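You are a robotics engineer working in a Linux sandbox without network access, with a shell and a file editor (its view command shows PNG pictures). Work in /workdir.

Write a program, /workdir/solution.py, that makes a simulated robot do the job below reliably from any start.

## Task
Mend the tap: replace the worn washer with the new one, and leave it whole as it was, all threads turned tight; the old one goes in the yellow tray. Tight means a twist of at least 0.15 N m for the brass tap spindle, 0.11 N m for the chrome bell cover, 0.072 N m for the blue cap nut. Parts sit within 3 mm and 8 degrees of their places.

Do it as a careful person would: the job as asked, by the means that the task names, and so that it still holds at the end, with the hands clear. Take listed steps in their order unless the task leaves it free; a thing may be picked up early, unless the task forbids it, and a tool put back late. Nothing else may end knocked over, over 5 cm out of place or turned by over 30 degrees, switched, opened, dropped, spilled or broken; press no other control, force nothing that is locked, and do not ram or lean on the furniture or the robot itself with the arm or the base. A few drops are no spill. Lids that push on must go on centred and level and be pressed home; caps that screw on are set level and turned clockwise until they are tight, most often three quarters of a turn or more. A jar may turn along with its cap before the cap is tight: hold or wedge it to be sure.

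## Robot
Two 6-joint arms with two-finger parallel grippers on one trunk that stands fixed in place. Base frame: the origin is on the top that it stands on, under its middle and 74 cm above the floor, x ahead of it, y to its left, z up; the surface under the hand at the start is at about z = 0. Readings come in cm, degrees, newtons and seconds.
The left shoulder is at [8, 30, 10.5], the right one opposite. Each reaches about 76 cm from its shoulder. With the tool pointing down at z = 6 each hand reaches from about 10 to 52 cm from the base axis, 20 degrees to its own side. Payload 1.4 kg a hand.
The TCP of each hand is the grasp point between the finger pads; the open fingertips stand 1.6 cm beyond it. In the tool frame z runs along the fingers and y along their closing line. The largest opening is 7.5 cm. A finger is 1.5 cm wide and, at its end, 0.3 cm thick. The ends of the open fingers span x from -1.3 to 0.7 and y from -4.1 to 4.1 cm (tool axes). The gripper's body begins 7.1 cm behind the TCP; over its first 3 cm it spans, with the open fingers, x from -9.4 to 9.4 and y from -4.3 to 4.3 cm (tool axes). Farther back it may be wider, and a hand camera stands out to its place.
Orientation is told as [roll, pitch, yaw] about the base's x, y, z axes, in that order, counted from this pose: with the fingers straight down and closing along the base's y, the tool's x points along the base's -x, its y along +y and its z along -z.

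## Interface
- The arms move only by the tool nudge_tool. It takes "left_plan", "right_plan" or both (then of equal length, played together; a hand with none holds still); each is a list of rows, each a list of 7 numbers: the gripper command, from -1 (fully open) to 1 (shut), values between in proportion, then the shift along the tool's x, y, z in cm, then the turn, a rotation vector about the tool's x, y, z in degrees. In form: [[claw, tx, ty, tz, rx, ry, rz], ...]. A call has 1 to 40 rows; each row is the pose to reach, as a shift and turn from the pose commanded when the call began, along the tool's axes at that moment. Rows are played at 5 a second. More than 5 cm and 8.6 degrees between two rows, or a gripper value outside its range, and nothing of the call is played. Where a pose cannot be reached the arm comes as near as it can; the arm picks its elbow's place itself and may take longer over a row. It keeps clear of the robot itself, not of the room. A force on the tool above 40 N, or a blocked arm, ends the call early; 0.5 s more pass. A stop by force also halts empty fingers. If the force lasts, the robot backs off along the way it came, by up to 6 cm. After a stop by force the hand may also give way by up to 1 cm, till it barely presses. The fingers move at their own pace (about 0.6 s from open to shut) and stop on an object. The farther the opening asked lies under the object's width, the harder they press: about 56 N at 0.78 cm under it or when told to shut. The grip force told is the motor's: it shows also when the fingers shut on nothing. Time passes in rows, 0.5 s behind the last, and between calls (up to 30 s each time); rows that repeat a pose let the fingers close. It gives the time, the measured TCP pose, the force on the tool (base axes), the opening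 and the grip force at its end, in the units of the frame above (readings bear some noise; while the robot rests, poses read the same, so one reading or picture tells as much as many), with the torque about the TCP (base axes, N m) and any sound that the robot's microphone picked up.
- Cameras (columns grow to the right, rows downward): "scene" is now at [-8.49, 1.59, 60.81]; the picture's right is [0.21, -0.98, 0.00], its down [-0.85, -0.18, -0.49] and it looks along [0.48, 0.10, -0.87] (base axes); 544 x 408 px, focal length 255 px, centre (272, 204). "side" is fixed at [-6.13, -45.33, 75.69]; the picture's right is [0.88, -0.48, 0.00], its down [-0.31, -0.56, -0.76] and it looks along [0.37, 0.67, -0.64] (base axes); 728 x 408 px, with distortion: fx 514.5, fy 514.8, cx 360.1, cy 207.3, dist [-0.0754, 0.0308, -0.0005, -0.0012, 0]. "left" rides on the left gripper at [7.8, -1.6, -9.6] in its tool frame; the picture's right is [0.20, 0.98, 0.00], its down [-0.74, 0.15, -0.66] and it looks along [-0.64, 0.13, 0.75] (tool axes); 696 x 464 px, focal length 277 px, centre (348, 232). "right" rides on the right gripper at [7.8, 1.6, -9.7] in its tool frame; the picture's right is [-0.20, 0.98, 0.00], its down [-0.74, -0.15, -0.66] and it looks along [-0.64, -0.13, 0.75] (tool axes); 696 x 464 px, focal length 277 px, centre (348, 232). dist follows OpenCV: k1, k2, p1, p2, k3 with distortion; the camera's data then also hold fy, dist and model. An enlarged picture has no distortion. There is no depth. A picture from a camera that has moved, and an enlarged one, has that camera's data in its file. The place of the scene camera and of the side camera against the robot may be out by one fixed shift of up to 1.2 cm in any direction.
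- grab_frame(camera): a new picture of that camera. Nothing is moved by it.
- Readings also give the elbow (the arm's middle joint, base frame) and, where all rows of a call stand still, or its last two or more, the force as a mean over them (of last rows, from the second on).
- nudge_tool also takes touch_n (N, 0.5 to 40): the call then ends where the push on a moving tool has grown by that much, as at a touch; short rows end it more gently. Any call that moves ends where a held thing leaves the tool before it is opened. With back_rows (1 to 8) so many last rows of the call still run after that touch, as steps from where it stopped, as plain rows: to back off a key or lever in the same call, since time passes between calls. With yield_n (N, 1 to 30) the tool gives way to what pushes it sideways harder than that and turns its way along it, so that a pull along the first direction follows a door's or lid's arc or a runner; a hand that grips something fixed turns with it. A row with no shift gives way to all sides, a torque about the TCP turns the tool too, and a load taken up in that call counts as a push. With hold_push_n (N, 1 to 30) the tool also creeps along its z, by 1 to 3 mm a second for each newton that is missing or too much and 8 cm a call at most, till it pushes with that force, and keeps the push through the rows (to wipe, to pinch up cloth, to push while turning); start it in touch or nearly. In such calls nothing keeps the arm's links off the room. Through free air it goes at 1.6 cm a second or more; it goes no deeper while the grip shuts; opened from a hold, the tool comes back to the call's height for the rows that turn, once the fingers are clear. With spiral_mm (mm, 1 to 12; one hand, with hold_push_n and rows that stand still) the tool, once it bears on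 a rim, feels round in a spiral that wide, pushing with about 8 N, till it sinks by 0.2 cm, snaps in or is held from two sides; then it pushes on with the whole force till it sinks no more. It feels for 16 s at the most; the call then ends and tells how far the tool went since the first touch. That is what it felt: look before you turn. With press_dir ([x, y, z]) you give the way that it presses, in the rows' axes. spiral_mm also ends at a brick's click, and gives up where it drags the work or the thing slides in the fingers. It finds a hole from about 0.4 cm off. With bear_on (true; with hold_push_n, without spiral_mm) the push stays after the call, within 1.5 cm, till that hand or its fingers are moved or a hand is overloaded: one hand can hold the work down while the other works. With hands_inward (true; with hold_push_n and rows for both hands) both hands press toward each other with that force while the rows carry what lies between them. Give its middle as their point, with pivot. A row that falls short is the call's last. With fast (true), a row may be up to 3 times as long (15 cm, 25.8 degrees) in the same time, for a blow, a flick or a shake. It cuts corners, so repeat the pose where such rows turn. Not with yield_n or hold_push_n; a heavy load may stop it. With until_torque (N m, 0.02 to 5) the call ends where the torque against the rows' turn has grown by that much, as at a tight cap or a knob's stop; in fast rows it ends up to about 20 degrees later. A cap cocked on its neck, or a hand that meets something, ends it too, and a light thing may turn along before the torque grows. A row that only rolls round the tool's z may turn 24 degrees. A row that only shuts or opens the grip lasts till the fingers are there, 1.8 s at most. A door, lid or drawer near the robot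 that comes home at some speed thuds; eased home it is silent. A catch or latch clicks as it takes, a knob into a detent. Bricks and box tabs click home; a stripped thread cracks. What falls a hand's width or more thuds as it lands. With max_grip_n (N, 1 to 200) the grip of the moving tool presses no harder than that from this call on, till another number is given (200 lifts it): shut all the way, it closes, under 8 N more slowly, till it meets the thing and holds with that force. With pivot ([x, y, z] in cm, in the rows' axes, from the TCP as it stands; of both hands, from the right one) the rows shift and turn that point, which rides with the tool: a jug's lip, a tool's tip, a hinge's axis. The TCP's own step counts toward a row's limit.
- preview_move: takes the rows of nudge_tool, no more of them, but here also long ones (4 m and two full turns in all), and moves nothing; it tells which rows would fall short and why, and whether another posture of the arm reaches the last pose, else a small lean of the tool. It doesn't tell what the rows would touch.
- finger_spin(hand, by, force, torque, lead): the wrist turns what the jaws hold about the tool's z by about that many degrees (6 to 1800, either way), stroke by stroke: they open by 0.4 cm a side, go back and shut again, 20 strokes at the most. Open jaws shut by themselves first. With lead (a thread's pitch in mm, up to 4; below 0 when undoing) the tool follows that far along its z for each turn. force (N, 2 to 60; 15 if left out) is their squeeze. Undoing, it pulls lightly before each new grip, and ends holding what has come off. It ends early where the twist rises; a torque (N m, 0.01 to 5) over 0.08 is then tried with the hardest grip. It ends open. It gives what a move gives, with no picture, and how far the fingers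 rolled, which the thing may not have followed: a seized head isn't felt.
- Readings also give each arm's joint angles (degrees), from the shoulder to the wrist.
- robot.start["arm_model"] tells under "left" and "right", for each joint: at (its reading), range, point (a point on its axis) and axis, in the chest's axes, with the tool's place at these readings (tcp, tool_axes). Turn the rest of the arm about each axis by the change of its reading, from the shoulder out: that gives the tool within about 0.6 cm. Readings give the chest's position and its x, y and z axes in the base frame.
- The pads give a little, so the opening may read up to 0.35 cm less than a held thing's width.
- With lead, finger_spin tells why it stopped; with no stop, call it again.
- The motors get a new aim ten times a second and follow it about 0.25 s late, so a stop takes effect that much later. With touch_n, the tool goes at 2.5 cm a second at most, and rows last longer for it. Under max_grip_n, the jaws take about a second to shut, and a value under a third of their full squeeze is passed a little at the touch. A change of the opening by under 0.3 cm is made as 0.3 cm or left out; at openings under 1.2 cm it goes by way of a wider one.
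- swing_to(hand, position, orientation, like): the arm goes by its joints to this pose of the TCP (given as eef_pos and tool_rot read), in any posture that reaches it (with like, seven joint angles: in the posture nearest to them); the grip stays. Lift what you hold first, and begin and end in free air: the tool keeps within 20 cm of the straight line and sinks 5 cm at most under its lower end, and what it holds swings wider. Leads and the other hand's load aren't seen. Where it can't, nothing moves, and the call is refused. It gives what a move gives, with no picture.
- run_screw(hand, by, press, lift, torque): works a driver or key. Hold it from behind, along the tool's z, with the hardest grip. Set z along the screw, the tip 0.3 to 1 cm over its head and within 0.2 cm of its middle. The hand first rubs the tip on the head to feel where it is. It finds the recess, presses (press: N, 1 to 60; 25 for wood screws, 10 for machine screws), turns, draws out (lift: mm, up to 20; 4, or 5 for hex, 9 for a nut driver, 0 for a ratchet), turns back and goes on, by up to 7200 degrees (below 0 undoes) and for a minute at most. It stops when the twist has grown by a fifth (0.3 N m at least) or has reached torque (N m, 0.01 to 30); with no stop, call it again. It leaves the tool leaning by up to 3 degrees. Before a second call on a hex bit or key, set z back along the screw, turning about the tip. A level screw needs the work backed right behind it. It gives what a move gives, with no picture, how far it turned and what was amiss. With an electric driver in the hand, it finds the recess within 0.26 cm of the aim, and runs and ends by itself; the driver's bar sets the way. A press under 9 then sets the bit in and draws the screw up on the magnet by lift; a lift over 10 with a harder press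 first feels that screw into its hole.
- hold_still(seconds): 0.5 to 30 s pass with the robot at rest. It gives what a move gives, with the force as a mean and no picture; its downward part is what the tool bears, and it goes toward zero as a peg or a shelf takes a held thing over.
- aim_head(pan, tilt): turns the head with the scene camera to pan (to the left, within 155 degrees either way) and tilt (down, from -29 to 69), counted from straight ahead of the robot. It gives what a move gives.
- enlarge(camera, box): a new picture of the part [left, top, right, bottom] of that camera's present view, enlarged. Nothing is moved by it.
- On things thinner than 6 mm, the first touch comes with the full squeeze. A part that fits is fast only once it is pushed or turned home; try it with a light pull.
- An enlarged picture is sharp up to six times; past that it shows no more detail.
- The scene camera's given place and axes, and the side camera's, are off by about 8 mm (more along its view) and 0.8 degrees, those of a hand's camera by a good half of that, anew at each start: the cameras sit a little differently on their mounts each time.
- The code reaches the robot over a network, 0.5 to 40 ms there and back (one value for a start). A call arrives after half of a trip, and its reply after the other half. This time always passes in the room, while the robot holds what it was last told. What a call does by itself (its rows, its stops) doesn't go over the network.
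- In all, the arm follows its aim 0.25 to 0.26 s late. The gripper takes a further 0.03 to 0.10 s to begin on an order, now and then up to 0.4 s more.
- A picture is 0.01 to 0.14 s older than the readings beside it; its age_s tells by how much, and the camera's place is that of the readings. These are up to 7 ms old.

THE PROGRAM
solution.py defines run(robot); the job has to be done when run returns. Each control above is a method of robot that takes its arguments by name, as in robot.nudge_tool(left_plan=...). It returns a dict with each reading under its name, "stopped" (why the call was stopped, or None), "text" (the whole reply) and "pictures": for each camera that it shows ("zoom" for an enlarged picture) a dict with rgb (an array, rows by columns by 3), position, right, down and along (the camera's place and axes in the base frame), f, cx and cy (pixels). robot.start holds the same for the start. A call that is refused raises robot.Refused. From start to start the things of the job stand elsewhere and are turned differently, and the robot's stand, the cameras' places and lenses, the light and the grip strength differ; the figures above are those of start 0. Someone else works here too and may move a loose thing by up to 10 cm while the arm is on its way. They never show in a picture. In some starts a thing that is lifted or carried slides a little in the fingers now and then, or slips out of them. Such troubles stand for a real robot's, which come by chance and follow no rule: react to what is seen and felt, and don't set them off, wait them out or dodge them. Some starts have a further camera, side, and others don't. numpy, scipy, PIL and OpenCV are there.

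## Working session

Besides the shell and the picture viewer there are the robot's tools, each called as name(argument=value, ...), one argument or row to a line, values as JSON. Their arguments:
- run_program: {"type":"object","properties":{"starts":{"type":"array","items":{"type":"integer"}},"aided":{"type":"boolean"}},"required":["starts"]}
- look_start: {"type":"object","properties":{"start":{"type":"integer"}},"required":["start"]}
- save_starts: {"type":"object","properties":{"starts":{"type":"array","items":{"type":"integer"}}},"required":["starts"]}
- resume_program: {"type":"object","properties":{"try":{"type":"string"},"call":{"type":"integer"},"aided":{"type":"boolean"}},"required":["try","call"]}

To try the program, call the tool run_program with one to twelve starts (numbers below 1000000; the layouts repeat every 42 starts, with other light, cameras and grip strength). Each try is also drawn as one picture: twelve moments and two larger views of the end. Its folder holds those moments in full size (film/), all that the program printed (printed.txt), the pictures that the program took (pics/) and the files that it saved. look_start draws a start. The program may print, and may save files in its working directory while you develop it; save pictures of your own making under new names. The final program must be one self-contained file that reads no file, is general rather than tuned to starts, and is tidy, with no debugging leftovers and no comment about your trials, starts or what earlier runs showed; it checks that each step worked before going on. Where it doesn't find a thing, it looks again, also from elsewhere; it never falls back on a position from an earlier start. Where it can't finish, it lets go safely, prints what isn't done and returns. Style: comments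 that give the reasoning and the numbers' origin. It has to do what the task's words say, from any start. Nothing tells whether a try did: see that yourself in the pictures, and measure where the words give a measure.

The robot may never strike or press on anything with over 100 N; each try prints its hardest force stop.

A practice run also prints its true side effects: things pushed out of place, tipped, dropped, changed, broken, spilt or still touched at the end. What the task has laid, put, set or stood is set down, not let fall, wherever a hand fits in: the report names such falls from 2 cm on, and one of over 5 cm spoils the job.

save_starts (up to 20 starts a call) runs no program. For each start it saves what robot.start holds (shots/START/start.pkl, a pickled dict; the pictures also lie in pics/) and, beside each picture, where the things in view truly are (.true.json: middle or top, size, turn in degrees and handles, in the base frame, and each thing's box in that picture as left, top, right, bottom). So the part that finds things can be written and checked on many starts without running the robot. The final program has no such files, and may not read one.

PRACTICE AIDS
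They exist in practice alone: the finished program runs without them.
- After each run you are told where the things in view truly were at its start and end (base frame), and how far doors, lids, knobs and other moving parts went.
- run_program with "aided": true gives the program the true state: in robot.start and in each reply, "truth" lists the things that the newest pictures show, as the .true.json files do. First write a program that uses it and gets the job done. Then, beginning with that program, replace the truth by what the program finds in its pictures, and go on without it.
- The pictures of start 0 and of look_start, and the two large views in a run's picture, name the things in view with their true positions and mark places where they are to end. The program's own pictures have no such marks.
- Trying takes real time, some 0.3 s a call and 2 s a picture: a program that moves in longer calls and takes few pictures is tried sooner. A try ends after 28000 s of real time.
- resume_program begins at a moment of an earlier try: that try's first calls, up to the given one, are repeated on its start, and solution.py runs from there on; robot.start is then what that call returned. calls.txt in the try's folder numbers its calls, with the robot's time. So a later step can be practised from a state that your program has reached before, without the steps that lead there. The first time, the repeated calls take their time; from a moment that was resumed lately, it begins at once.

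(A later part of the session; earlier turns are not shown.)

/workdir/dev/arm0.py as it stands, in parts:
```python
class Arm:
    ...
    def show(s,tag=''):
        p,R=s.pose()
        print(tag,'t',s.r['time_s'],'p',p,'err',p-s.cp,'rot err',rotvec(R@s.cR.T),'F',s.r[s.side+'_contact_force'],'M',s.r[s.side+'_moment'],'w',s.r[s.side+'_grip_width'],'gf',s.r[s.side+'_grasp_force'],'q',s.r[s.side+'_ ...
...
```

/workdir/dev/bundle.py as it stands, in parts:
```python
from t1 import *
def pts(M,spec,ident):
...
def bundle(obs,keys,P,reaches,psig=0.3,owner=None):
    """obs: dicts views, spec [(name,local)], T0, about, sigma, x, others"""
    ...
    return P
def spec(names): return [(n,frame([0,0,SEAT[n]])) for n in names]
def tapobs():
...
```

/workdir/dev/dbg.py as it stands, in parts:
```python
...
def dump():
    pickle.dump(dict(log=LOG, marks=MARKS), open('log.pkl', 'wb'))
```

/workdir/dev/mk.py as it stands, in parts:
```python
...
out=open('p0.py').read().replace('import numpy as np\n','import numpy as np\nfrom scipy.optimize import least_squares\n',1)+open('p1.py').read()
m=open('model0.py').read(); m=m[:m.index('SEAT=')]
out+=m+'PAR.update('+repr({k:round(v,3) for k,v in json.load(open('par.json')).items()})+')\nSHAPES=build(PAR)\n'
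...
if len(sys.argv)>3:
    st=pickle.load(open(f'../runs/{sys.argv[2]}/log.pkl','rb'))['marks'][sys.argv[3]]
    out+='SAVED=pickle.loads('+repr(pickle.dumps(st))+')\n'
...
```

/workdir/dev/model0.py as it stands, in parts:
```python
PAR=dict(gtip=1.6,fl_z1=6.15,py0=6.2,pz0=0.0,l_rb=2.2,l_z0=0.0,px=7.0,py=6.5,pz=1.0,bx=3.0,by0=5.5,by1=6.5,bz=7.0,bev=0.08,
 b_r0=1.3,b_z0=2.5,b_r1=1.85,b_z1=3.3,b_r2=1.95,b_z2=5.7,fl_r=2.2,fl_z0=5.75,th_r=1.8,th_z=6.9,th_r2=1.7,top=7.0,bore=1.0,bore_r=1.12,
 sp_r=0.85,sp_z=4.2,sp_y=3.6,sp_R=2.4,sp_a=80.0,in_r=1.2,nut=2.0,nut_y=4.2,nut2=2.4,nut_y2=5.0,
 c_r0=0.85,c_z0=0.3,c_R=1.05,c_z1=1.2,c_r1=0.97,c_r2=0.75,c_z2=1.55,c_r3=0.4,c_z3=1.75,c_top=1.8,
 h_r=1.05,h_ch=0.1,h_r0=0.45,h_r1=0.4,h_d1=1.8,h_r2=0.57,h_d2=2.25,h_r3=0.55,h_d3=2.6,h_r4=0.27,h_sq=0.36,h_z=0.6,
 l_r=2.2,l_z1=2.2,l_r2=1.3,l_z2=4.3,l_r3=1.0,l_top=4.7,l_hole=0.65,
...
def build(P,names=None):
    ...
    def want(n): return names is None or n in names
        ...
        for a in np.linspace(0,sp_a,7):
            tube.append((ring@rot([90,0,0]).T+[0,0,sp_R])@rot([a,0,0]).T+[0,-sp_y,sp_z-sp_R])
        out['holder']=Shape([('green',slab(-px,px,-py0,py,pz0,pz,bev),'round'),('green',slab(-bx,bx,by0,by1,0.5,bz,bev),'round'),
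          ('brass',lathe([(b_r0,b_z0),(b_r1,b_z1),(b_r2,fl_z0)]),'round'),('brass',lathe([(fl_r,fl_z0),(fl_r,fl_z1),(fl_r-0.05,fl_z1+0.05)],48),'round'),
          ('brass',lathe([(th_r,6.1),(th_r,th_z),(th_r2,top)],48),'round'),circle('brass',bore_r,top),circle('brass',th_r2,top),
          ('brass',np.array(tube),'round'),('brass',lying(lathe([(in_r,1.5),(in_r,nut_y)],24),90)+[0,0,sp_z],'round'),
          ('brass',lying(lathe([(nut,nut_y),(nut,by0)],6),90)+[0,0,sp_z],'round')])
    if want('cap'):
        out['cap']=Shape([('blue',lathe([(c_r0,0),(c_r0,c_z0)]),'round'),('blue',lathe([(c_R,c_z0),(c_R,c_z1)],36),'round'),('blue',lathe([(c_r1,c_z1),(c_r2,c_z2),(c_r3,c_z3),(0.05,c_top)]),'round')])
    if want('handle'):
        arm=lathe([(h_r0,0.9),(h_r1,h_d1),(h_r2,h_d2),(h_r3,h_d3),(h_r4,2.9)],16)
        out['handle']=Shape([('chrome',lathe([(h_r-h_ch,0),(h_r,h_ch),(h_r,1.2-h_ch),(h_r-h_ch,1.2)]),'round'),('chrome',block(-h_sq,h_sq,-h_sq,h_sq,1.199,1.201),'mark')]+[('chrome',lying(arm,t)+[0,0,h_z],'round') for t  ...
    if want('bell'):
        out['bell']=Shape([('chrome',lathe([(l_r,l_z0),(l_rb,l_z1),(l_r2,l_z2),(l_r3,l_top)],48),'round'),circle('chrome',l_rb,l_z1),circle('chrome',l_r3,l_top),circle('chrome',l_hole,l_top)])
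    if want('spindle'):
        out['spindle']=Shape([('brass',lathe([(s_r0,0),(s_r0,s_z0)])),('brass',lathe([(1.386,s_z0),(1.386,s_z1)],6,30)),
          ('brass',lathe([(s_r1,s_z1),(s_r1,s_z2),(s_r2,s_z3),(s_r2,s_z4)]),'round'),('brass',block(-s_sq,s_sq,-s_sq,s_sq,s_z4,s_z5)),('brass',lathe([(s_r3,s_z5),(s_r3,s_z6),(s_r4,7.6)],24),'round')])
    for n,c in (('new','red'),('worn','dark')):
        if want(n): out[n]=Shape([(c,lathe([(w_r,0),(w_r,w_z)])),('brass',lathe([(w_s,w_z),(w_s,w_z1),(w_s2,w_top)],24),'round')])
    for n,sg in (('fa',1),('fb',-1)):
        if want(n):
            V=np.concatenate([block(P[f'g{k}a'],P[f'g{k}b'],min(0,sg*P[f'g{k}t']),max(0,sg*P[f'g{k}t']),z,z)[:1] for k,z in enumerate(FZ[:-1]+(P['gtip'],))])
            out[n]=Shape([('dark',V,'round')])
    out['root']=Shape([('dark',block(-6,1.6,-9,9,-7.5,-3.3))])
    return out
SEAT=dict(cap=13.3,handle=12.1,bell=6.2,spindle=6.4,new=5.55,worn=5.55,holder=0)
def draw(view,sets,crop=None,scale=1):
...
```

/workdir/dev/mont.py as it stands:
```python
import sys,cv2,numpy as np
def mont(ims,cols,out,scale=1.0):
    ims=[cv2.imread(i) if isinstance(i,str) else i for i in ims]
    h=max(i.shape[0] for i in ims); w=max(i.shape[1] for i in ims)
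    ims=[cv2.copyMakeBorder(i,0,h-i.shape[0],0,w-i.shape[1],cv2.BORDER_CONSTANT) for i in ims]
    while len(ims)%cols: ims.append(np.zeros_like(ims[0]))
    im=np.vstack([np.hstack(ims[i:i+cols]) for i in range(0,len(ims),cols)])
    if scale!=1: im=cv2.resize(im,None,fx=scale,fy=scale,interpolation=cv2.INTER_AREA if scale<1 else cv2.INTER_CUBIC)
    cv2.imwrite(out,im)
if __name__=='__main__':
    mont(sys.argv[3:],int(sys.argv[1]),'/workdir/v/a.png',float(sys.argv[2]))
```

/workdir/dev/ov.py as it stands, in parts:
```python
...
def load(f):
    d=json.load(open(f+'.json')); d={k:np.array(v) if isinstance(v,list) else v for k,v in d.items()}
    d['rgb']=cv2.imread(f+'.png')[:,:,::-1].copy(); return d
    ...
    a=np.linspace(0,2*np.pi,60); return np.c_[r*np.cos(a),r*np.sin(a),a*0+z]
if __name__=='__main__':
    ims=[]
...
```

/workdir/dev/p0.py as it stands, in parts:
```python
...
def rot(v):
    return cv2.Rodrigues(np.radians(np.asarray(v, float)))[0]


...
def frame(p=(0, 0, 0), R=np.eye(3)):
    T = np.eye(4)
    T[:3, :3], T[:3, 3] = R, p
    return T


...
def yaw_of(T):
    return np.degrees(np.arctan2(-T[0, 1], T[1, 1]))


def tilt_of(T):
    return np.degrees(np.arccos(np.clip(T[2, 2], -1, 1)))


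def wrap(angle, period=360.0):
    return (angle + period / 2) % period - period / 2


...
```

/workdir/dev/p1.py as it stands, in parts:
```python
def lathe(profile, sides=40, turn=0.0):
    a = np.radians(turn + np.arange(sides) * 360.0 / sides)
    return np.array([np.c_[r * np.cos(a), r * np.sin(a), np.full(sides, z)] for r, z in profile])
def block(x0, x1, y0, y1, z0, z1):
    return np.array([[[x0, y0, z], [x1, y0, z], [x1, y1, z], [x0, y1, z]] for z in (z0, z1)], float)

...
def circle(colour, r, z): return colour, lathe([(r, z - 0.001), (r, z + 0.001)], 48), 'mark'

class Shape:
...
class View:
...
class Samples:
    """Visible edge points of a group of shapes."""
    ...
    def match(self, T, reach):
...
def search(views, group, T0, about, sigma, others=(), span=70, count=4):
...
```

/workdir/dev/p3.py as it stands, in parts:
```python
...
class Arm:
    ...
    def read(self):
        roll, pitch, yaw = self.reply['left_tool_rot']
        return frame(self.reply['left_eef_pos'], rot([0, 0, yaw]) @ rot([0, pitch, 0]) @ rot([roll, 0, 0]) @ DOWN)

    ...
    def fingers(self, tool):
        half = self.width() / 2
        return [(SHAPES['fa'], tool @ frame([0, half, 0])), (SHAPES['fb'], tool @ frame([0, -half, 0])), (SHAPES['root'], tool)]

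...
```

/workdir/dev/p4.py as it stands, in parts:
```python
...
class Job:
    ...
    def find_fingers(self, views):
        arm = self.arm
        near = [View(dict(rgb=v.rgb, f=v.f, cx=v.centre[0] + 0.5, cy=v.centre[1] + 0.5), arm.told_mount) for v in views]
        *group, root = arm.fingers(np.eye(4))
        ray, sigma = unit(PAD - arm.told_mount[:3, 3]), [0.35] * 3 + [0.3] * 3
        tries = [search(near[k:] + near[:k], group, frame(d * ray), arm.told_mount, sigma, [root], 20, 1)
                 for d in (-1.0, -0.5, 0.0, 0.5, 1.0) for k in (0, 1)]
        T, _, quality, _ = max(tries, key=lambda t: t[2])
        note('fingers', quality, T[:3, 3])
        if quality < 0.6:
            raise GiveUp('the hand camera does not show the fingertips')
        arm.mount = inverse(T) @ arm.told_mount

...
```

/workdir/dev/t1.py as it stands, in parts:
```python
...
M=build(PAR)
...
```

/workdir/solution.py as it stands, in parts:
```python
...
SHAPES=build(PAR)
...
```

View /workdir/v/a.png

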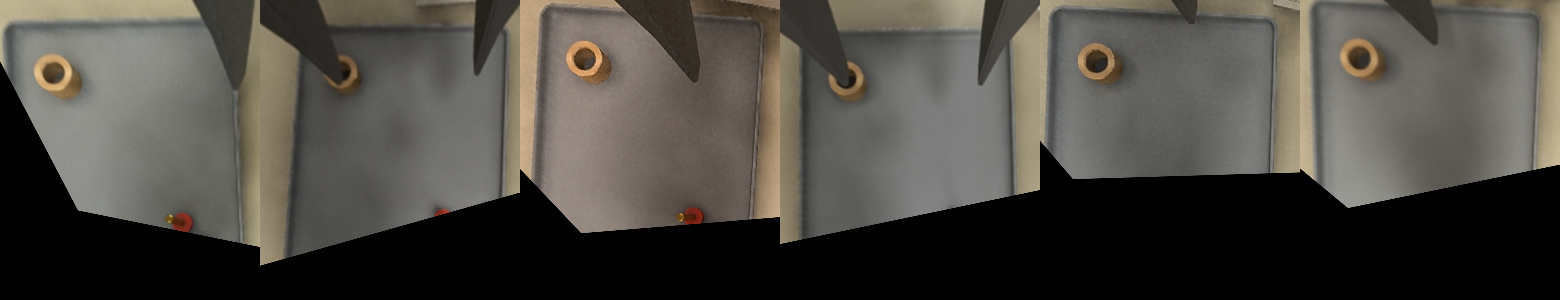

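run_program(
  starts=[4,9,11,13],
  aided=true,
)

```text
start 4: the program ran to its end; ended at 396 s after 264 calls; force stops 0; side effects: canilla spindle is still touched; picture: runs/013_start4/film.png
truly, at the start (base frame, cm): tap in its holder middle [36.2, 3.8, 3.6], turned -130.0 degrees; new washer middle [26.4, 30.1, 2.2], turned -78.0 degrees; chrome cross handle middle [36.3, 3.7, 12.7], turned -130.0 degrees; chrome bell cover middle [36.3, 3.7, 8.6], turned -130.0 degrees; blue cap nut middle [36.3, 3.7, 14.2], turned -130.0 degrees; canilla scrap top [30.8, -16.0, 0.4], turned -54.0 degrees; grey parts tray middle [32.2, 36.5, 0.9], turned -78.0 degrees; yellow tray middle [30.8, -16.0, 0.9], turned -54.0 degrees; tap leaflet middle [58.5, 9.5, 13.3], turned -90.0 degrees
truly, at the end (base frame, cm): tap in its holder middle [36.2, 3.8, 3.6], turned -130.0 degrees; new washer middle [35.9, 4.1, 7.5], turned -126.0 degrees; chrome cross handle middle [31.3, 37.3, 1.1], turned -28.0 degrees; brass tap spindle middle [36.2, 3.7, 13.3], turned 167.0 degrees; chrome bell cover middle [37.7, 31.5, 2.9], turned -28.0 degrees; blue cap nut middle [24.2, 41.5, 1.4], turned 8.0 degrees; worn washer middle [30.9, -15.5, 2.1], turned -150.0 degrees; canilla scrap top [30.8, -16.0, 0.4], turned -54.0 degrees; yellow tray middle [30.8, -16.0, 0.9], turned -54.0 degrees; tap leaflet middle [58.5, 9.5, 13.3], turned -90.0 degrees; grey parts tray middle [32.2, 36.6, 0.9], turned -78.0 degrees
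-130.0
 329.5 MARK bare
 333.2 tap 0.67 [-0.11  0.16  0.01 -0.48 -0.38  0.08]
 338.0 closed worn 0.6
 340.0 held worn 0.43 [ 0.31  0.08 -0.2  -0.09 -0.16 -0.  ]
 340.0    CHECK worn mine [0.08 0.12 9.1 ] tilt 0.41 yaw -0.0 true [-0.14  0.01  9.3 ] tilt 1 yaw 0.0 holder [36.2, 3.8] -130.0
 343.3 held worn 0.36 [ 0.14 -0.01  0.03  0.26  3.59  0.  ]
 345.3 set worn [0.12 0.24 0.21] 0.24 [1.2, -1.6, 3.3]
 348.4    CHECK worn mine [  9.4  -17.87   2.2 ] tilt 0.0 yaw -20.15 true [  9.06 -17.77   2.1 ] tilt 0 yaw -20.0 holder [36.2, 3.8] -130.0
 353.6 loose new 0.49 [-1.44  0.   -0.2  -0.15  0.35 -0.  ]
 359.2 closed new 0.59
 360.5 held new 0.59 [ 0.01  0.05  0.31 -0.44  2.71 -0.  ]
 360.5    CHECK new mine [-25.64  12.95   4.68] tilt 3.43 yaw 130.3 true [-25.54  12.75   4.9 ] tilt 1 yaw 52.0 holder [36.2, 3.8] -130.0
 360.5 MARK new
 364.4 tap 0.72 [-0.06  0.01  0.01 -0.46 -0.4  -0.05]
 364.4 held new 0.67 [-0.12 -0.02  0.13 -0.32  0.53 -0.  ]
 367.0    CHECK new mine [-0.05  0.06  9.29] tilt 0.26 yaw 86.94 true [0.  0.  9.2] tilt 3 yaw 9.0 holder [36.2, 3.8] -130.0
 367.0 tap 0.71 [-0.06  0.02  0.   -0.37 -0.31 -0.07]
 367.0 held new 0.65 [-0.01 -0.01  0.01  0.3  -0.18  0.  ]
 369.6    CHECK new mine [-0.1   0.01  9.3 ] tilt 0.19 yaw 87.07 true [-0.07 -0.07  9.2 ] tilt 3 yaw 9.0 holder [36.2, 3.8] -130.0
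 369.6 MARK hover new
 371.7 in [ 0.19  0.08  1.67 -0.64 -0.68  0.06]
 371.7    CHECK new mine [-0.03  0.01  8.56] tilt 0.81 yaw 87.18 true [ 0.07 -0.07  8.6 ] tilt 4 yaw 9.0 holder [36.2, 3.8] -130.0
 373.9    CHECK new mine [-0.06  0.01  7.27] tilt 0.49 yaw 0.0 true [-0.57  0.02  7.5 ] tilt 29 yaw 4.0 holder [36.2, 3.8] -130.0
 377.5 loose spindle 0.47 [ 0.11  0.04 -0.11  0.12 -0.03  0.19]
 383.7 closed spindle 2.37
 385.0 held spindle 0.66 [-0.28  0.06  0.09  0.94 -2.84  0.4 ]
 385.0    CHECK spindle mine [-19.39  28.19   6.71] tilt 2.17 yaw 112.9 true [-19.25  28.11   6.8 ] tilt 1 yaw -8.0 holder [36.2, 3.8] -130.0
 385.0 MARK spindle
 389.1 tap 0.75 [-0.    0.05  0.05 -0.44 -0.43  0.03]
 389.1 held spindle 0.56 [-0.06 -0.01  0.01  0.26  1.4  -1.26]
 392.4    CHECK spindle mine [-0.04 -0.01 13.17] tilt 0.25 yaw 56.47 true [ 0.   0.  13.2] tilt 2 yaw -63.0 holder [36.2, 3.8] -130.0
 392.4 tap 0.76 [-0.08  0.08 -0.03 -0.42 -0.4   0.03]
 392.4 held spindle 0.59 [-0.01  0.02 -0.    0.41  0.17  1.21]
 395.6    CHECK spindle mine [-0.09  0.05 13.24] tilt 0.16 yaw 57.72 true [-0.07 -0.07 13.3 ] tilt 3 yaw -63.0 holder [36.2, 3.8] -130.0
 395.6 MARK hover spindle

start 9: the program ran to its end; ended at 352 s after 210 calls; force stops 0; side effects: none; picture: runs/013_start9/film.png
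truly, at the start (base frame, cm): tap in its holder middle [18.6, 5.2, 3.6], turned -77.0 degrees; new washer middle [26.8, 31.7, 2.2], turned -86.0 degrees; chrome cross handle middle [18.8, 5.2, 12.7], turned -77.0 degrees; brass tap spindle middle [18.8, 5.2, 10.2], turned -77.0 degrees; chrome bell cover middle [18.8, 5.2, 8.6], turned -77.0 degrees; blue cap nut middle [18.8, 5.2, 14.2], turned -77.0 degrees; canilla scrap top [33.1, -15.8, 0.4], turned -66.0 degrees; grey parts tray middle [33.5, 37.2, 0.9], turned -86.0 degrees; yellow tray middle [33.1, -15.8, 0.9], turned -66.0 degrees; tap leaflet middle [58.5, 9.5, 13.3], turned -90.0 degrees
truly, at the end (base frame, cm): tap in its holder middle [18.6, 5.2, 3.6], turned -77.0 degrees; new washer middle [26.7, 32.1, 2.2], turned -87.0 degrees; chrome cross handle middle [29.3, 38.5, 1.1], turned -27.0 degrees; brass tap spindle middle [39.7, 36.9, 4.3], turned 41.0 degrees; chrome bell cover middle [34.9, 31.7, 2.9], turned 45.0 degrees; blue cap nut middle [22.7, 43.4, 1.4], turned 73.0 degrees; worn washer middle [33.1, -15.4, 2.1], turned -74.0 degrees; canilla scrap top [33.1, -15.8, 0.4], turned -66.0 degrees; yellow tray middle [33.1, -15.8, 0.9], turned -66.0 degrees; tap leaflet middle [58.5, 9.5, 13.3], turned -90.0 degrees
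5.54 true [-30.76  22.15   1.4 ] tilt 0 yaw 150.0 holder [18.6, 5.2] -77.0
 141.7 tap 0.8 [-0.13 -0.04  0.04 -0.14  0.11 -0.28]
 147.2 closed handle 2.48
 149.9 held handle 0.75 [-0.03  0.04  0.06 -0.03 -0.2  -0.02]
 149.9    CHECK handle mine [ 0.14 -0.01 15.59] tilt 0.2 yaw -27.46 true [ 0.12 -0.19 15.5 ] tilt 0 yaw -27.0 holder [18.6, 5.2] -77.0
 149.9 MARK off handle
 154.2 held handle 0.6 [ 0.01  0.   -0.02 -0.21  0.04 -0.33]
 156.1 set handle [ 0.04 -0.04 -0.24] 0.27 [0.2, -1.1, 1.6]
 159.2    CHECK handle mine [-23.68  25.67   0.83] tilt 0.0 yaw 50.27 true [-23.79  25.55   1.1 ] tilt 0 yaw 50.0 holder [18.6, 5.2] -77.0
 163.4 tap 0.75 [-0.01  0.02 -0.01 -0.11  0.05 -0.02]
 170.1 closed bell 4.25
 172.0 stroke 4.25 [-0.1   0.   -0.08 -0.4   0.68 -0.73] [0.35, 0.16, -0.04]
 204.6 pull 7 0.05
 211.7 pull 8 0.01
 218.8 pull 9 0.02
 225.9 pull 10 0.61
 230.2 held bell 0.89 [ 0.01 -0.03 -0.26  0.28 -0.62  0.  ]
 230.2    CHECK bell mine [ 0.02 -0.1  17.  ] tilt 0.45 yaw 60.11 true [-0.01 -0.22 17.  ] tilt 1 yaw 60.0 holder [18.6, 5.2] -77.0
 230.2 MARK off bell
 233.9 held bell 0.68 [ 0.01  0.01 -0.02 -0.33  1.35  0.  ]
 235.7 set bell [ 0.1  -0.06 -0.23] 0.37 [0.2, 0.5, 0.6]
 239.1    CHECK bell mine [-15.16  27.2    2.6 ] tilt 0.0 yaw 123.02 true [-15.12  27.07   2.9 ] tilt 0 yaw 122.0 holder [18.6, 5.2] -77.0
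 242.4 tap 0.58 [ 0.04  0.04 -0.01 -0.22 -0.07  0.01]
 248.5 closed spindle 2.38
 250.4 stroke 2.38 [-0.05 -0.02 -0.18 -0.18  0.86 -0.05] [-0.13, 0.03, -0.05]
 298.9 pull 10 0.02
 306.0 pull 11 0.05
 313.3 pull 12 0.44
 320.4 pull 13 0.56
 324.3 held spindle 0.78 [ 0.07 -0.01 -0.23  0.24 -3.75  0.32]
 324.3    CHECK spindle mine [-0.28 -0.08 13.48] tilt 3.4 yaw 47.69 true [-0.19 -0.12 13.4 ] tilt 0 yaw 47.0 holder [18.6, 5.2] -77.0
 324.3 MARK off spindle
 328.5 held spindle 0.65 [ 0.07  0.01 -0.09  0.11 -1.41 -0.1 ]
 330.3 set spindle [-0.03 -0.07 -0.35] 0.1 [-1.3, -0.5, 0.9]
 334.1    CHECK spindle mine [-17.31  34.19   3.94] tilt 0.0 yaw 118.74 true [-17.23  33.84   4.3 ] tilt 0 yaw 118.0 holder [18.6, 5.2] -77.0
 334.1 MARK bare
 338.1 tap 0.52 [-0.04  0.07  0.02 -0.51 -0.1   0.01]
 342.7 closed worn 0.59
 344.7 held worn 0.49 [ 0.34  0.1  -0.16  0.21  1.25  0.  ]
 344.7    CHECK worn mine [0.18 0.16 9.46] tilt 1.16 yaw -0.12 true [-0.17  0.1   9.7 ] tilt 1 yaw 1.0 holder [18.6, 5.2] -77.0
 348.4 held worn 0.36 [ 0.18  0.03 -0.12 -0.3   1.1   0.  ]
 350.3 set worn [-0.07 -0.14 -0.15] 2.25 [0.3, -1.5, 2.1]
 352.3 GAVE UP a pose is out of reach

start 11: the program ran to its end; ended at 155 s after 87 calls; force stops 0; side effects: none; picture: runs/013_start11/film.png
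truly, at the start (base frame, cm): tap in its holder middle [40.9, 16.9, 3.6], turned -47.0 degrees; new washer middle [31.2, 44.6, 2.2], turned -83.0 degrees; chrome cross handle middle [41.0, 17.0, 12.7], turned -47.0 degrees; brass tap spindle middle [41.0, 17.0, 10.2], turned -47.0 degrees; chrome bell cover middle [41.0, 17.0, 8.6], turned -47.0 degrees; blue cap nut middle [41.0, 17.0, 14.2], turned -47.0 degrees; canilla scrap top [42.8, -3.8, 0.4], turned -110.0 degrees; tap leaflet middle [63.5, 24.5, 13.3], turned -90.0 degrees; grey parts tray middle [37.5, 50.4, 0.9], turned -83.0 degrees; yellow tray middle [42.8, -3.8, 0.9], turned -110.0 degrees
truly, at the end (base frame, cm): tap in its holder middle [40.9, 16.9, 3.6], turned -47.0 degrees; new washer middle [31.2, 44.6, 2.2], turned -83.0 degrees; chrome cross handle middle [37.9, 27.7, 0.6], turned -50.0 degrees; brass tap spindle middle [41.0, 17.0, 10.2], turned -47.0 degrees; chrome bell cover middle [41.0, 17.0, 8.6], turned -47.0 degrees; blue cap nut middle [29.0, 55.8, 1.4], turned 72.0 degrees; canilla scrap top [42.8, -3.8, 0.4], turned -110.0 degrees; tap leaflet middle [63.5, 24.5, 13.3], turned -90.0 degrees; yellow tray middle [42.8, -3.8, 0.9], turned -110.0 degrees; grey parts tray middle [37.5, 50.4, 0.9], turned -83.0 degrees
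  11.2 fingers 0.97 [ 0.15 -0.62 -0.58]
  11.2 survey 0.79 [-0.6  -0.46 -0.03 -2.08 -1.61 -4.15]
  11.2 survey 0.8 [-0.14 -0.05 -0.06 -2.69  0.28 -3.73]
  11.2 survey 0.78 [-0.28 -0.58 -0.18  0.25 -2.64 -4.33]
  11.2 survey 0.76 [-0.64 -0.23 -0.16 -2.1  -1.33 -4.24]
  11.2 offsets [  0.02  -0.6    0.92   1.38  -1.78  -3.71  40.29  16.69 -46.54] cost 7.66
  11.2 lean 16
{'name': 'grey parts tray', 'centre': [37.5, 50.4, 0.9], 'size': [22.0, 26.0, 1.7], 'yaw': -83.0, 'tilt': 0, 'foot_top_z': [0.0, 1.7]}
{'name': 'new washer', 'centre': [31.2, 44.6, 2.2], 'size': [1.9, 1.9, 3.4], 'yaw': -83.0, 'tilt': 0, 'foot_top_z': [0.5, 3.9]}
washer in tray [ 4.99 -6.96  0.  ]
  14.1 tap 0.7 [-0.1  -0.1   0.09 -0.01 -0.31 -0.04]
  20.6 closed cap 1.98
  23.0 stroke 1.86 [ 0.28  0.27  0.    0.35 -0.66  0.12] [-0.1, -0.01, 0.0]
 104.7 pull 16 0.05
 111.9 pull 17 0.06
 119.1 pull 18 0.04
 126.5 pull 19 0.62
 130.1 held cap 0.33 [ 0.08  0.   -0.08  0.19 -6.53  0.  ]
 130.1    CHECK cap mine [-0.12 -0.06 15.56] tilt 0.67 yaw 60.4 true [-0.02 -0.22 15.4 ] tilt 1 yaw 49.0 holder [40.9, 16.9] -47.0
 130.1 MARK off cap
 134.6 held cap 0.37 [ 0.05  0.01 -0.31  0.09 -2.45  0.  ]
 136.5 set cap [-0.03  0.01  0.27] 0.97 [-2.0, -2.8, 4.2]
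 139.7    CHECK cap mine [-25.48  32.16   1.59] tilt 0.0 yaw 130.49 true [-25.33  31.75   1.4 ] tilt 0 yaw 119.0 holder [40.9, 16.9] -47.0
 143.9 tap 0.75 [-0.08  0.02  0.01 -0.12 -0.26 -0.07]
 149.6 closed handle 2.45
 152.1 held handle 0.75 [-0.04  0.05  0.16 -0.15 -1.31 -0.  ]
 152.1    CHECK handle mine [-0.03  0.01 15.44] tilt 1.51 yaw -19.5 true [ 0.17 -0.15 15.3 ] tilt 1 yaw -19.0 holder [40.9, 16.9] -47.0
 152.1 MARK off handle
 154.6 GAVE UP the arm met something on its way

start 13: the program ran to its end; ended at 14 s after 13 calls; force stops 0; side effects: none; picture: runs/013_start13/film.png
truly, at the start (base frame, cm): tap in its holder middle [38.8, 8.1, 3.6], turned -155.0 degrees; new washer middle [44.3, 30.1, 2.2], turned -133.0 degrees; chrome cross handle middle [38.9, 7.9, 12.7], turned -155.0 degrees; chrome bell cover middle [38.9, 7.9, 8.6], turned -155.0 degrees; blue cap nut middle [38.9, 7.9, 14.2], turned -155.0 degrees; canilla scrap top [23.8, -8.8, 0.4], turned -141.0 degrees; grey parts tray middle [52.9, 29.0, 0.9], turned -133.0 degrees; tap leaflet middle [54.4, -6.4, 13.3], turned -133.0 degrees; yellow tray middle [23.8, -8.8, 0.9], turned -141.0 degrees
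truly, at the end (base frame, cm): tap in its holder middle [38.8, 8.1, 3.6], turned -155.0 degrees; new washer middle [44.3, 30.1, 2.2], turned -133.0 degrees; chrome cross handle middle [38.9, 7.9, 12.7], turned -155.0 degrees; brass tap spindle middle [38.9, 7.9, 10.2], turned -155.0 degrees; chrome bell cover middle [38.9, 7.9, 8.6], turned -155.0 degrees; blue cap nut middle [38.9, 7.9, 14.2], turned -155.0 degrees; canilla scrap top [23.8, -8.8, 0.4], turned -141.0 degrees; tap leaflet middle [54.4, -6.4, 13.3], turned -133.0 degrees; yellow tray middle [23.8, -8.8, 0.9], turned -141.0 degrees; grey parts tray middle [52.9, 29.0, 0.9], turned -133.0 degrees
  11.4 fingers 0.97 [-0.65  0.11  0.88]
  11.4 survey 0.8 [-0.25  0.2   0.34 -0.06  0.69 -2.26]
  11.4 survey 0.76 [ 0.25  0.13  0.04  0.38  0.3  -2.74]
  11.4 survey 0.81 [-0.36  0.06  0.24  0.04  0.03 -1.78]
  11.4 survey 0.82 [-0.29  0.29  0.23  0.07  0.9  -2.38]
  11.4 offsets [   0.     -0.21    0.13   -0.53   -0.14   -2.6    39.43    7.98 -155.37] cost 6.82
  11.4 lean 18
{'name': 'grey parts tray', 'centre': [52.9, 29.0, 0.9], 'size': [22.0, 26.0, 1.7], 'yaw': -133.0, 'tilt': 0, 'foot_top_z': [0.0, 1.7]}
{'name': 'new washer', 'centre': [44.3, 30.1, 2.2], 'size': [1.9, 1.9, 3.4], 'yaw': -133.0, 'tilt': 0, 'foot_top_z': [0.5, 3.9]}
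washer in tray [ 5.06 -7.04  0.  ]
  14.1 tap 0.66 [-0.05  0.11  0.11 -0.17 -0.28  0.22]
  14.1 GAVE UP a pose is out of reach
```

```bash
cd /workdir && tail -4 runs/013_start11/calls.txt; ls runs/013_start11/film; cat > dev/show.py <<'E'
import sys,pickle,glob,os,json
import numpy as np, cv2
from scipy.optimize import least_squares
from mont import mont
from ov import load
np.set_printoptions(precision=2, suppress=True, linewidth=200)
D=os.path.dirname(os.path.abspath(__file__))
for f in ('p0.py','p1.py','model0.py'): exec(open(f'{D}/{f}').read())
PAR.update(json.load(open(f'{D}/par.json'))); M=build(PAR)
def records(run):
    run=glob.glob(f'{D}/../runs/{run}')[0]
    pics=sorted((f[:-4] for f in glob.glob(run+'/pics/*.png') if not os.path.basename(f).startswith('000')),key=lambda f:int(os.path.basename(f).split('_')[0]))
    L=pickle.load(open(run+'/log.pkl','rb'))['log']
    for r in L: r['files']=[pics[n] if n is not None else None for n,_ in r['views']]; r['names']=[n for n,_ in r['spec']]; r['run']=os.path.basename(run)
    return [r for r in L if None not in r['files'] and None not in r['names']]
def views(r): return [View(load(f),p) for f,(_,p) in zip(r['files'],r['views'])]
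def overlay(r,k=-1,T=None,M=M):
    v=views(r)[k]; T=r['T'] if T is None else T
    s=Samples(v,[(M[n],l) for n,l in r['spec']],T,[(M[n],l) for n,l in r['others'] if n],4)
    if len(s.local)>0: s.match(T,4)
    im=draw(v,[(s,T)] if len(s.local) else [])
    cv2.putText(im,f"{r['run']} t{r['t']:.0f} {r['names'][-1]} q{r['q']:.2f}",(4,18),0,.6,(255,0,255),2); return im
if __name__=='__main__':
    # show.py COLS SCALE run:name[:t0[:t1]] ...
    ims=[]
    for a in sys.argv[3:]:
        run,name,*t=a.split(':'); t=[float(x) for x in t]; t0=t[0] if t else 0; t1=t[1] if len(t)>1 else (t0+1 if t else 1e9)
        rs=[r for r in records(run) if r['names'][0]==name and t0-0.5<=r['t']<=t1]
        rs=[r for r in rs if not any(o is not r and o['files'][0]==r['files'][0] and len(o['files'])>len(r['files']) for o in rs)]
        ims+=[overlay(r) for r in rs]
    mont(ims,int(sys.argv[1]),'/workdir/v/a.png',float(sys.argv[2]))
E
cd dev && python3 show.py 4 0.65 013_start11:cap 013_start11:handle 013_start4:worn 013_start4:new:353:365 013_start4:spindle:377:390 013_start4:bell
```

```text
84 152.1 s grab_frame
85 152.2 s enlarge
86 152.3 s grab_frame
87 154.6 s nudge_tool
00_0s.png
01_11s.png
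02_28s.png
03_39s.png
04_50s.png
05_65s.png
06_76s.png
07_92s.png
08_104s.png
09_118s.png
10_144s.png
11_155s.png
```

View /workdir/v/a.png

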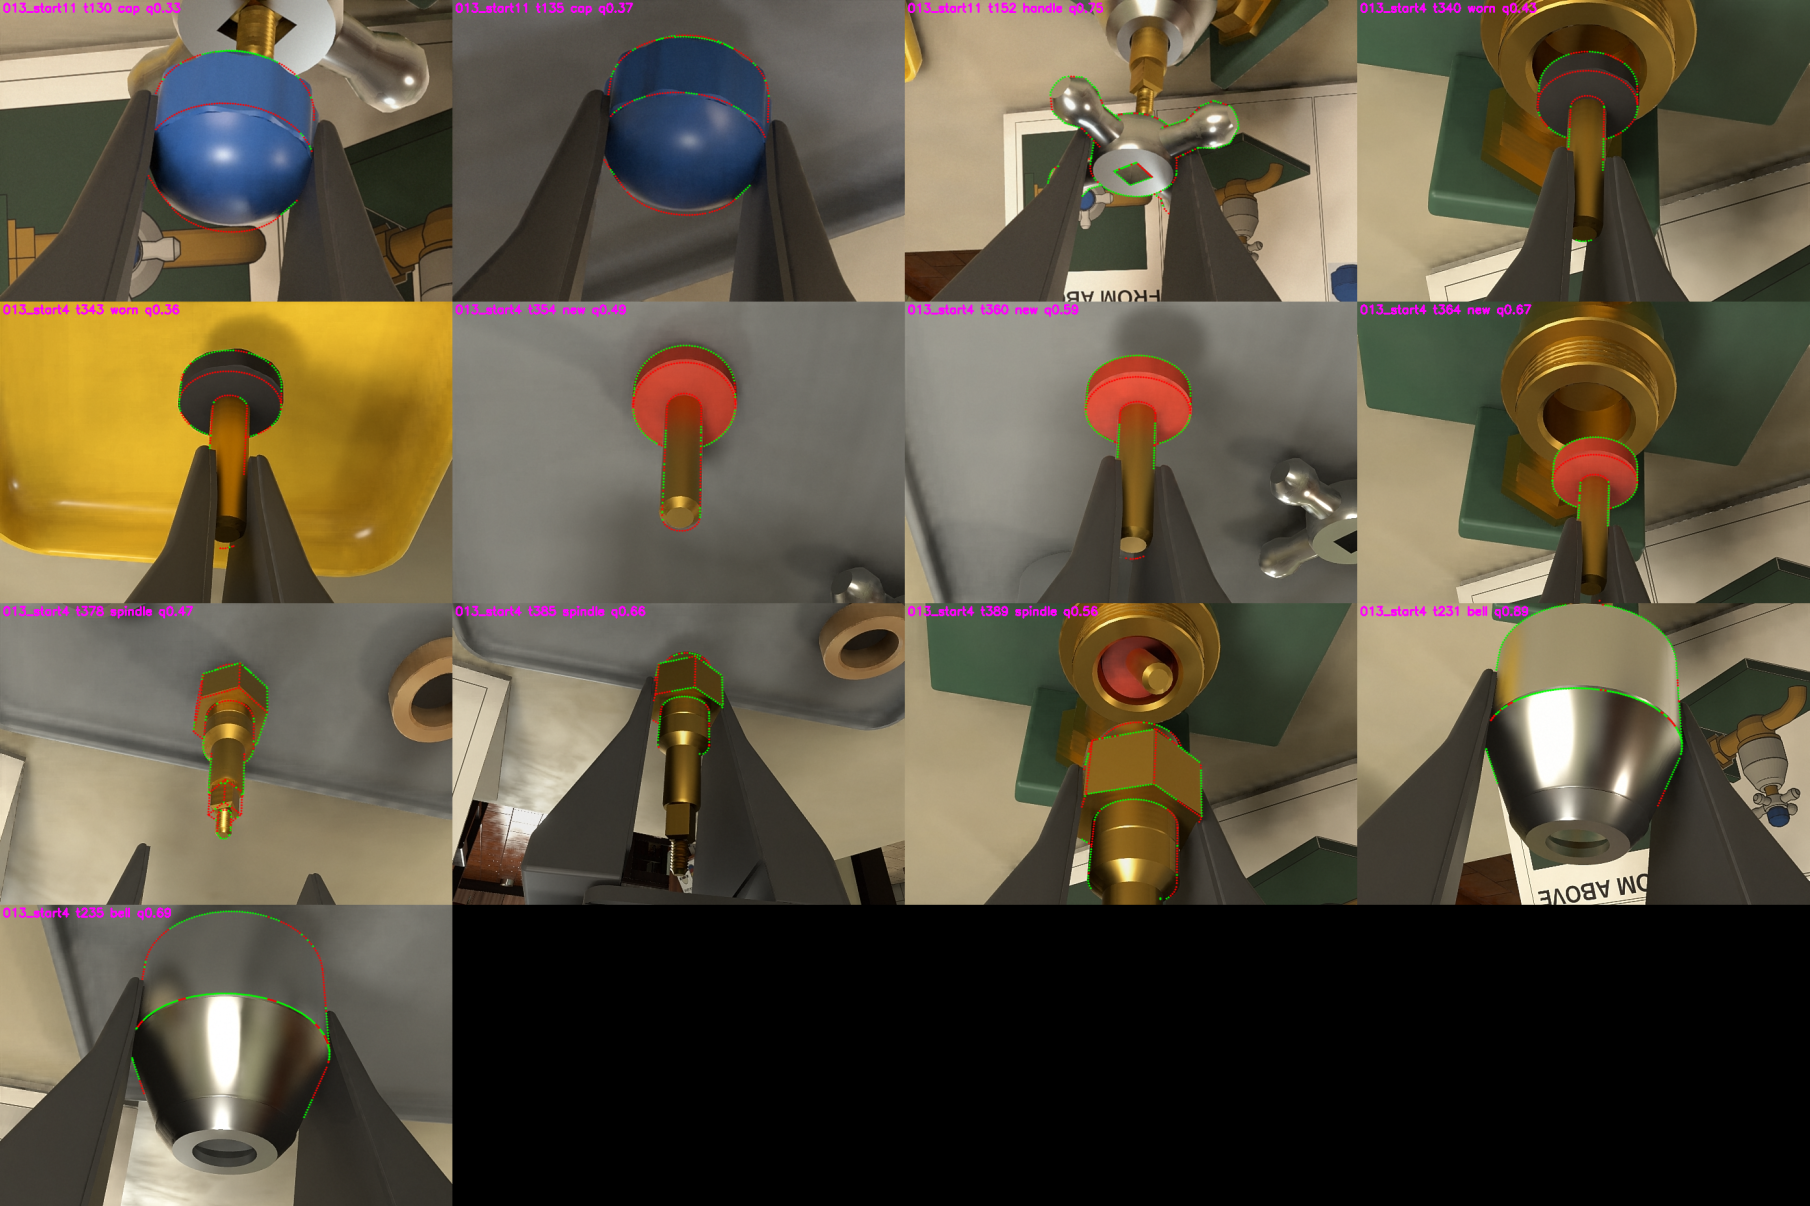

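```bash
cd /workdir/dev && python3 - <<'E'
import json
s=open('model0.py').read()
i=s.index("        out['cap']="); j=s.index("    if want('handle')")
s=s[:i]+'''        dome=[(c_r1*np.cos(a),c_z1+(c_top-c_z1)*np.sin(a)) for a in np.radians(np.arange(0,89,11))]
        out['cap']=Shape([('blue',lathe([(c_r0,0),(c_r0,c_z0)]),'round'),('blue',lathe([(c_R,c_z0),(c_R,c_z1)],12),'round'),('blue',lathe(dome),'round')])
'''+s[j:]
s=s.replace("('brass',block(-s_sq,s_sq,-s_sq,s_sq,s_z4,s_z5)),","")
s=s.replace("    for n,c in (('new'","    out['square']=Shape([('brass',block(-s_sq,s_sq,-s_sq,s_sq,s_z4,s_z5))])\n    for n,c in (('new'")
s=s.replace("(w_s2,w_top)],24),'round')","(w_s2,w_top)],24),'round'),circle('brass',w_s2,w_top)")
s=s.replace("    return out","""    out['ra']=Shape([('dark',np.concatenate([block(-4.6,1.2,0,3.6,-7,-7)[:1],block(-3.3,0.8,0,1.65,-3.6,-3.6)[:1]]))])
    out['rb']=Shape([('dark',np.concatenate([block(-4.6,1.2,-3.6,0,-7,-7)[:1],block(-3.3,0.8,-1.65,0,-3.6,-3.6)[:1]]))])
    out['palm']=Shape([('dark',block(-4,2.2,-5,5,-9,-7.0))])
    return out""")
open('model0.py','w').write(s)
P=json.load(open('par.json')); P.update(w_z=0.36,w_z1=3.27,w_top=3.38,w_s=0.3,w_s2=0.2,c_R=1.05,c_r1=1.0,c_z1=1.1,c_z0=0.2); json.dump(P,open('par.json','w'))
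s=open('p3.py').read()
s=s.replace("""        return [(SHAPES['fa'], tool @ frame([0, half, 0])), (SHAPES['fb'], tool @ frame([0, -half, 0])), (SHAPES['root'], tool)]""",
"""        return [(SHAPES[n], tool @ frame([0, y, 0])) for n, y in (('fa', half), ('fb', -half), ('ra', half), ('rb', -half), ('palm', 0))]""")
open('p3.py','w').write(s)
s=open('p4.py').read()
s=s.replace("*group, root = arm.fingers(np.eye(4))","group, root = arm.fingers(np.eye(4))[:2], (SHAPES['root'], np.eye(4))")
open('p4.py','w').write(s)
s=open('bundle.py').read()
s=s.replace("from t1 import *","from show import *")
s=s[:s.index("def spec(")]
open('bundle.py','w').write(s)
E
cat > b4.py <<'E'
from bundle import *
def fixothers(r):
    o=[(n,l) for n,l in r['others'] if n and n!='root']
    if 'ra' not in [n for n,_ in o]: o+=[('ra',o[0][1]),('rb',o[1][1])]
    return [(M[n],l) for n,l in o]
def last(rs): return [r for r in rs if not any(o is not r and o['files'][0]==r['files'][0] and o['names']==r['names'] and len(o['files'])>len(r['files']) for o in rs)]
def gather(runs,name,maxtilt=1.2):
    obs=[]
    for run in runs:
        for r in last(records(run)):
            if r['names']!=[name] or tilt_of(r['T0'])>maxtilt: continue
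            sg=np.array(r['sigma'],float); sg[3:5]=0.8; T0=r['T0']
            if name=='cap':
                sg[5]=4; T0=frame(T0[:3,3],T0[:3,:3]@rot([0,0,wrap(yaw_of(r['others'][0][1])+15-yaw_of(T0),30)]))
            o=dict(r=r,views=views(r),spec=r['spec'],T0=T0,about=r['about'],sigma=sg,others=fixothers(r))
            o['x']=search(o['views'],[(M[name],np.eye(4))],T0,o['about'],sg,o['others'],45 if sg[0]>1 else 15,3)[1]
            obs.append(o)
    return obs
def sheet(obs,cols=4,scale=.6,n=12):
    ims=[draw(o['views'][-1],[(z,o['T']) for z in o['sets']]) for o in obs[:n]]
    mont(ims,cols,'../v/a.png',scale)
if __name__=='__main__':
    runs=['013_start4','013_start9','013_start11']; P=dict(PAR); every=[]
    for names,keys in ((['cap'],'c_r0 c_z0 c_z1 c_r1 c_top'),(['new','worn'],'w_z w_s w_z1 w_s2 w_top'),(['spindle'],'s_r0 s_z0 s_z1 s_r1 s_z2 s_r2 s_z3 s_z4 s_r3 s_z6'),(['bell'],'l_r l_z1 l_r2 l_z2 l_r3 l_hole'),(['handle'],'h_r h_ch h_r0 h_r1 h_d1 h_r2 h_d2 h_r3 h_d3 h_r4 h_sq h_z')):
        obs=[o for n in names for o in gather(runs,n)]
        P=bundle(obs,keys.split(),P,(8,6,5,4,4),psig=0.1)
        for o in obs: print('  ',o['r']['run'],o['r']['t'],o['r']['names'],o['x'],round(o['q'],2))
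        every+=obs[:2]+obs[-1:]
    json.dump(P,open('par2.json','w')); sheet(every,5,.55,15)
E
python3 b4.py | grep -v ^reach
```

```text
c_r0=0.79(0.04) c_z0=0.23(0.04) c_z1=1.09(0.04) c_r1=0.98(0.01) c_top=1.69(0.04)
   013_start4 128.0 ['cap'] [ 0.09  0.04  0.11 -0.07 -0.13  1.73] 0.48
   013_start4 132.4 ['cap'] [ 0.05  0.05 -0.08  0.04  0.08  1.46] 0.37
   013_start9 127.7 ['cap'] [ 0.21 -0.07 -0.1   0.05 -0.11  0.23] 0.35
   013_start9 132.4 ['cap'] [ 0.2  -0.05 -0.1   0.13 -0.01 -0.32] 0.52
   013_start11 130.1 ['cap'] [ 0.11 -0.02 -0.16  0.1   0.12 -0.68] 0.43
   013_start11 134.6 ['cap'] [ 0.   -0.   -0.29  0.04 -0.06  0.88] 0.53
w_z=0.43(0.01) w_s=0.33(0.00) w_z1=3.23(0.04) w_s2=0.22(0.01) w_top=3.35(0.02)
   013_start4 353.6 ['new'] [-1.59 -0.04 -0.    0.17 -0.26 -0.  ] 0.52
   013_start4 360.5 ['new'] [-0.18  0.02  0.44 -0.14  0.28  0.  ] 0.57
   013_start4 364.4 ['new'] [-0.24 -0.06  0.23  0.24 -0.39  0.  ] 0.57
   013_start4 367.0 ['new'] [-0.12 -0.04  0.11  0.29 -0.3   0.  ] 0.53
   013_start4 340.0 ['worn'] [ 0.14  0.04 -0.    0.01 -0.33 -0.  ] 0.59
   013_start4 343.3 ['worn'] [-0.08  0.01  0.12 -0.25  0.15 -0.  ] 0.38
   013_start9 344.7 ['worn'] [0.09 0.09 0.1  0.18 0.54 0.  ] 0.6
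s_r0=0.88(0.02) s_z0=0.64(0.03) s_z1=2.08(0.02) s_r1=0.89(0.01) s_z2=3.48(0.03) s_r2=0.56(0.00) s_z3=3.78(0.06) s_z4=5.68(0.02) s_r3=0.19(0.01) s_z6=7.52(0.04)
   013_start4 319.7 ['spindle'] [-0.18 -0.03 -0.23  0.18 -0.14  0.75] 0.74
   013_start4 323.8 ['spindle'] [ 0.05 -0.   -0.02 -0.19 -0.24  0.23] 0.69
   013_start4 377.5 ['spindle'] [ 0.09  0.04 -0.12  0.19  0.16 -0.01] 0.6
   013_start4 385.0 ['spindle'] [-0.31  0.04  0.08 -0.34 -0.43 -0.35] 0.71
   013_start4 389.1 ['spindle'] [-0.1  -0.02  0.04 -0.32  0.03 -0.13] 0.48
   013_start4 392.4 ['spindle'] [-0.04  0.01  0.01 -0.52  0.09  2.37] 0.61
   013_start9 324.3 ['spindle'] [ 0.13 -0.01 -0.35 -0.35 -0.1  -0.83] 0.71
   013_start9 328.5 ['spindle'] [ 0.07  0.01 -0.08 -0.39  0.74 -1.08] 0.65
l_r=2.21(0.02) l_z1=2.34(0.02) l_r2=1.41(0.03) l_z2=4.30(0.05) l_r3=1.08(0.01) l_hole=0.66(0.01)
   013_start4 231.1 ['bell'] [-0.07 -0.11 -0.11  0.11  0.06 -0.  ] 0.8
   013_start4 234.6 ['bell'] [ 0.02  0.02 -0.    0.07 -0.91 -0.  ] 0.8
   013_start9 230.2 ['bell'] [ 0.01 -0.04 -0.26  0.07 -0.18  0.  ] 0.85
   013_start9 233.9 ['bell'] [ 0.01  0.01  0.01 -0.25  0.19 -0.  ] 0.75
h_r=1.14(0.02) h_ch=0.09(0.02) h_r0=0.43(0.03) h_r1=0.38(0.02) h_d1=1.80(0.06) h_r2=0.55(0.02) h_d2=2.22(0.06) h_r3=0.55(0.02) h_d3=2.59(0.04) h_r4=0.31(0.03) h_sq=0.38(0.01) h_z=0.59(0.01)
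   013_start4 150.8 ['handle'] [-0.   -0.04  0.1  -0.04 -0.07  0.  ] 0.73
   013_start4 154.9 ['handle'] [ 0.   -0.01  0.   -0.02  0.02 -0.2 ] 0.68
   013_start9 149.9 ['handle'] [-0.03  0.04  0.06 -0.01  0.01  0.  ] 0.75
   013_start9 154.2 ['handle'] [ 0.    0.   -0.   -0.   -0.02 -0.08] 0.67
   013_start11 152.1 ['handle'] [-0.03  0.05  0.15 -0.08 -0.12 -0.03] 0.77
```

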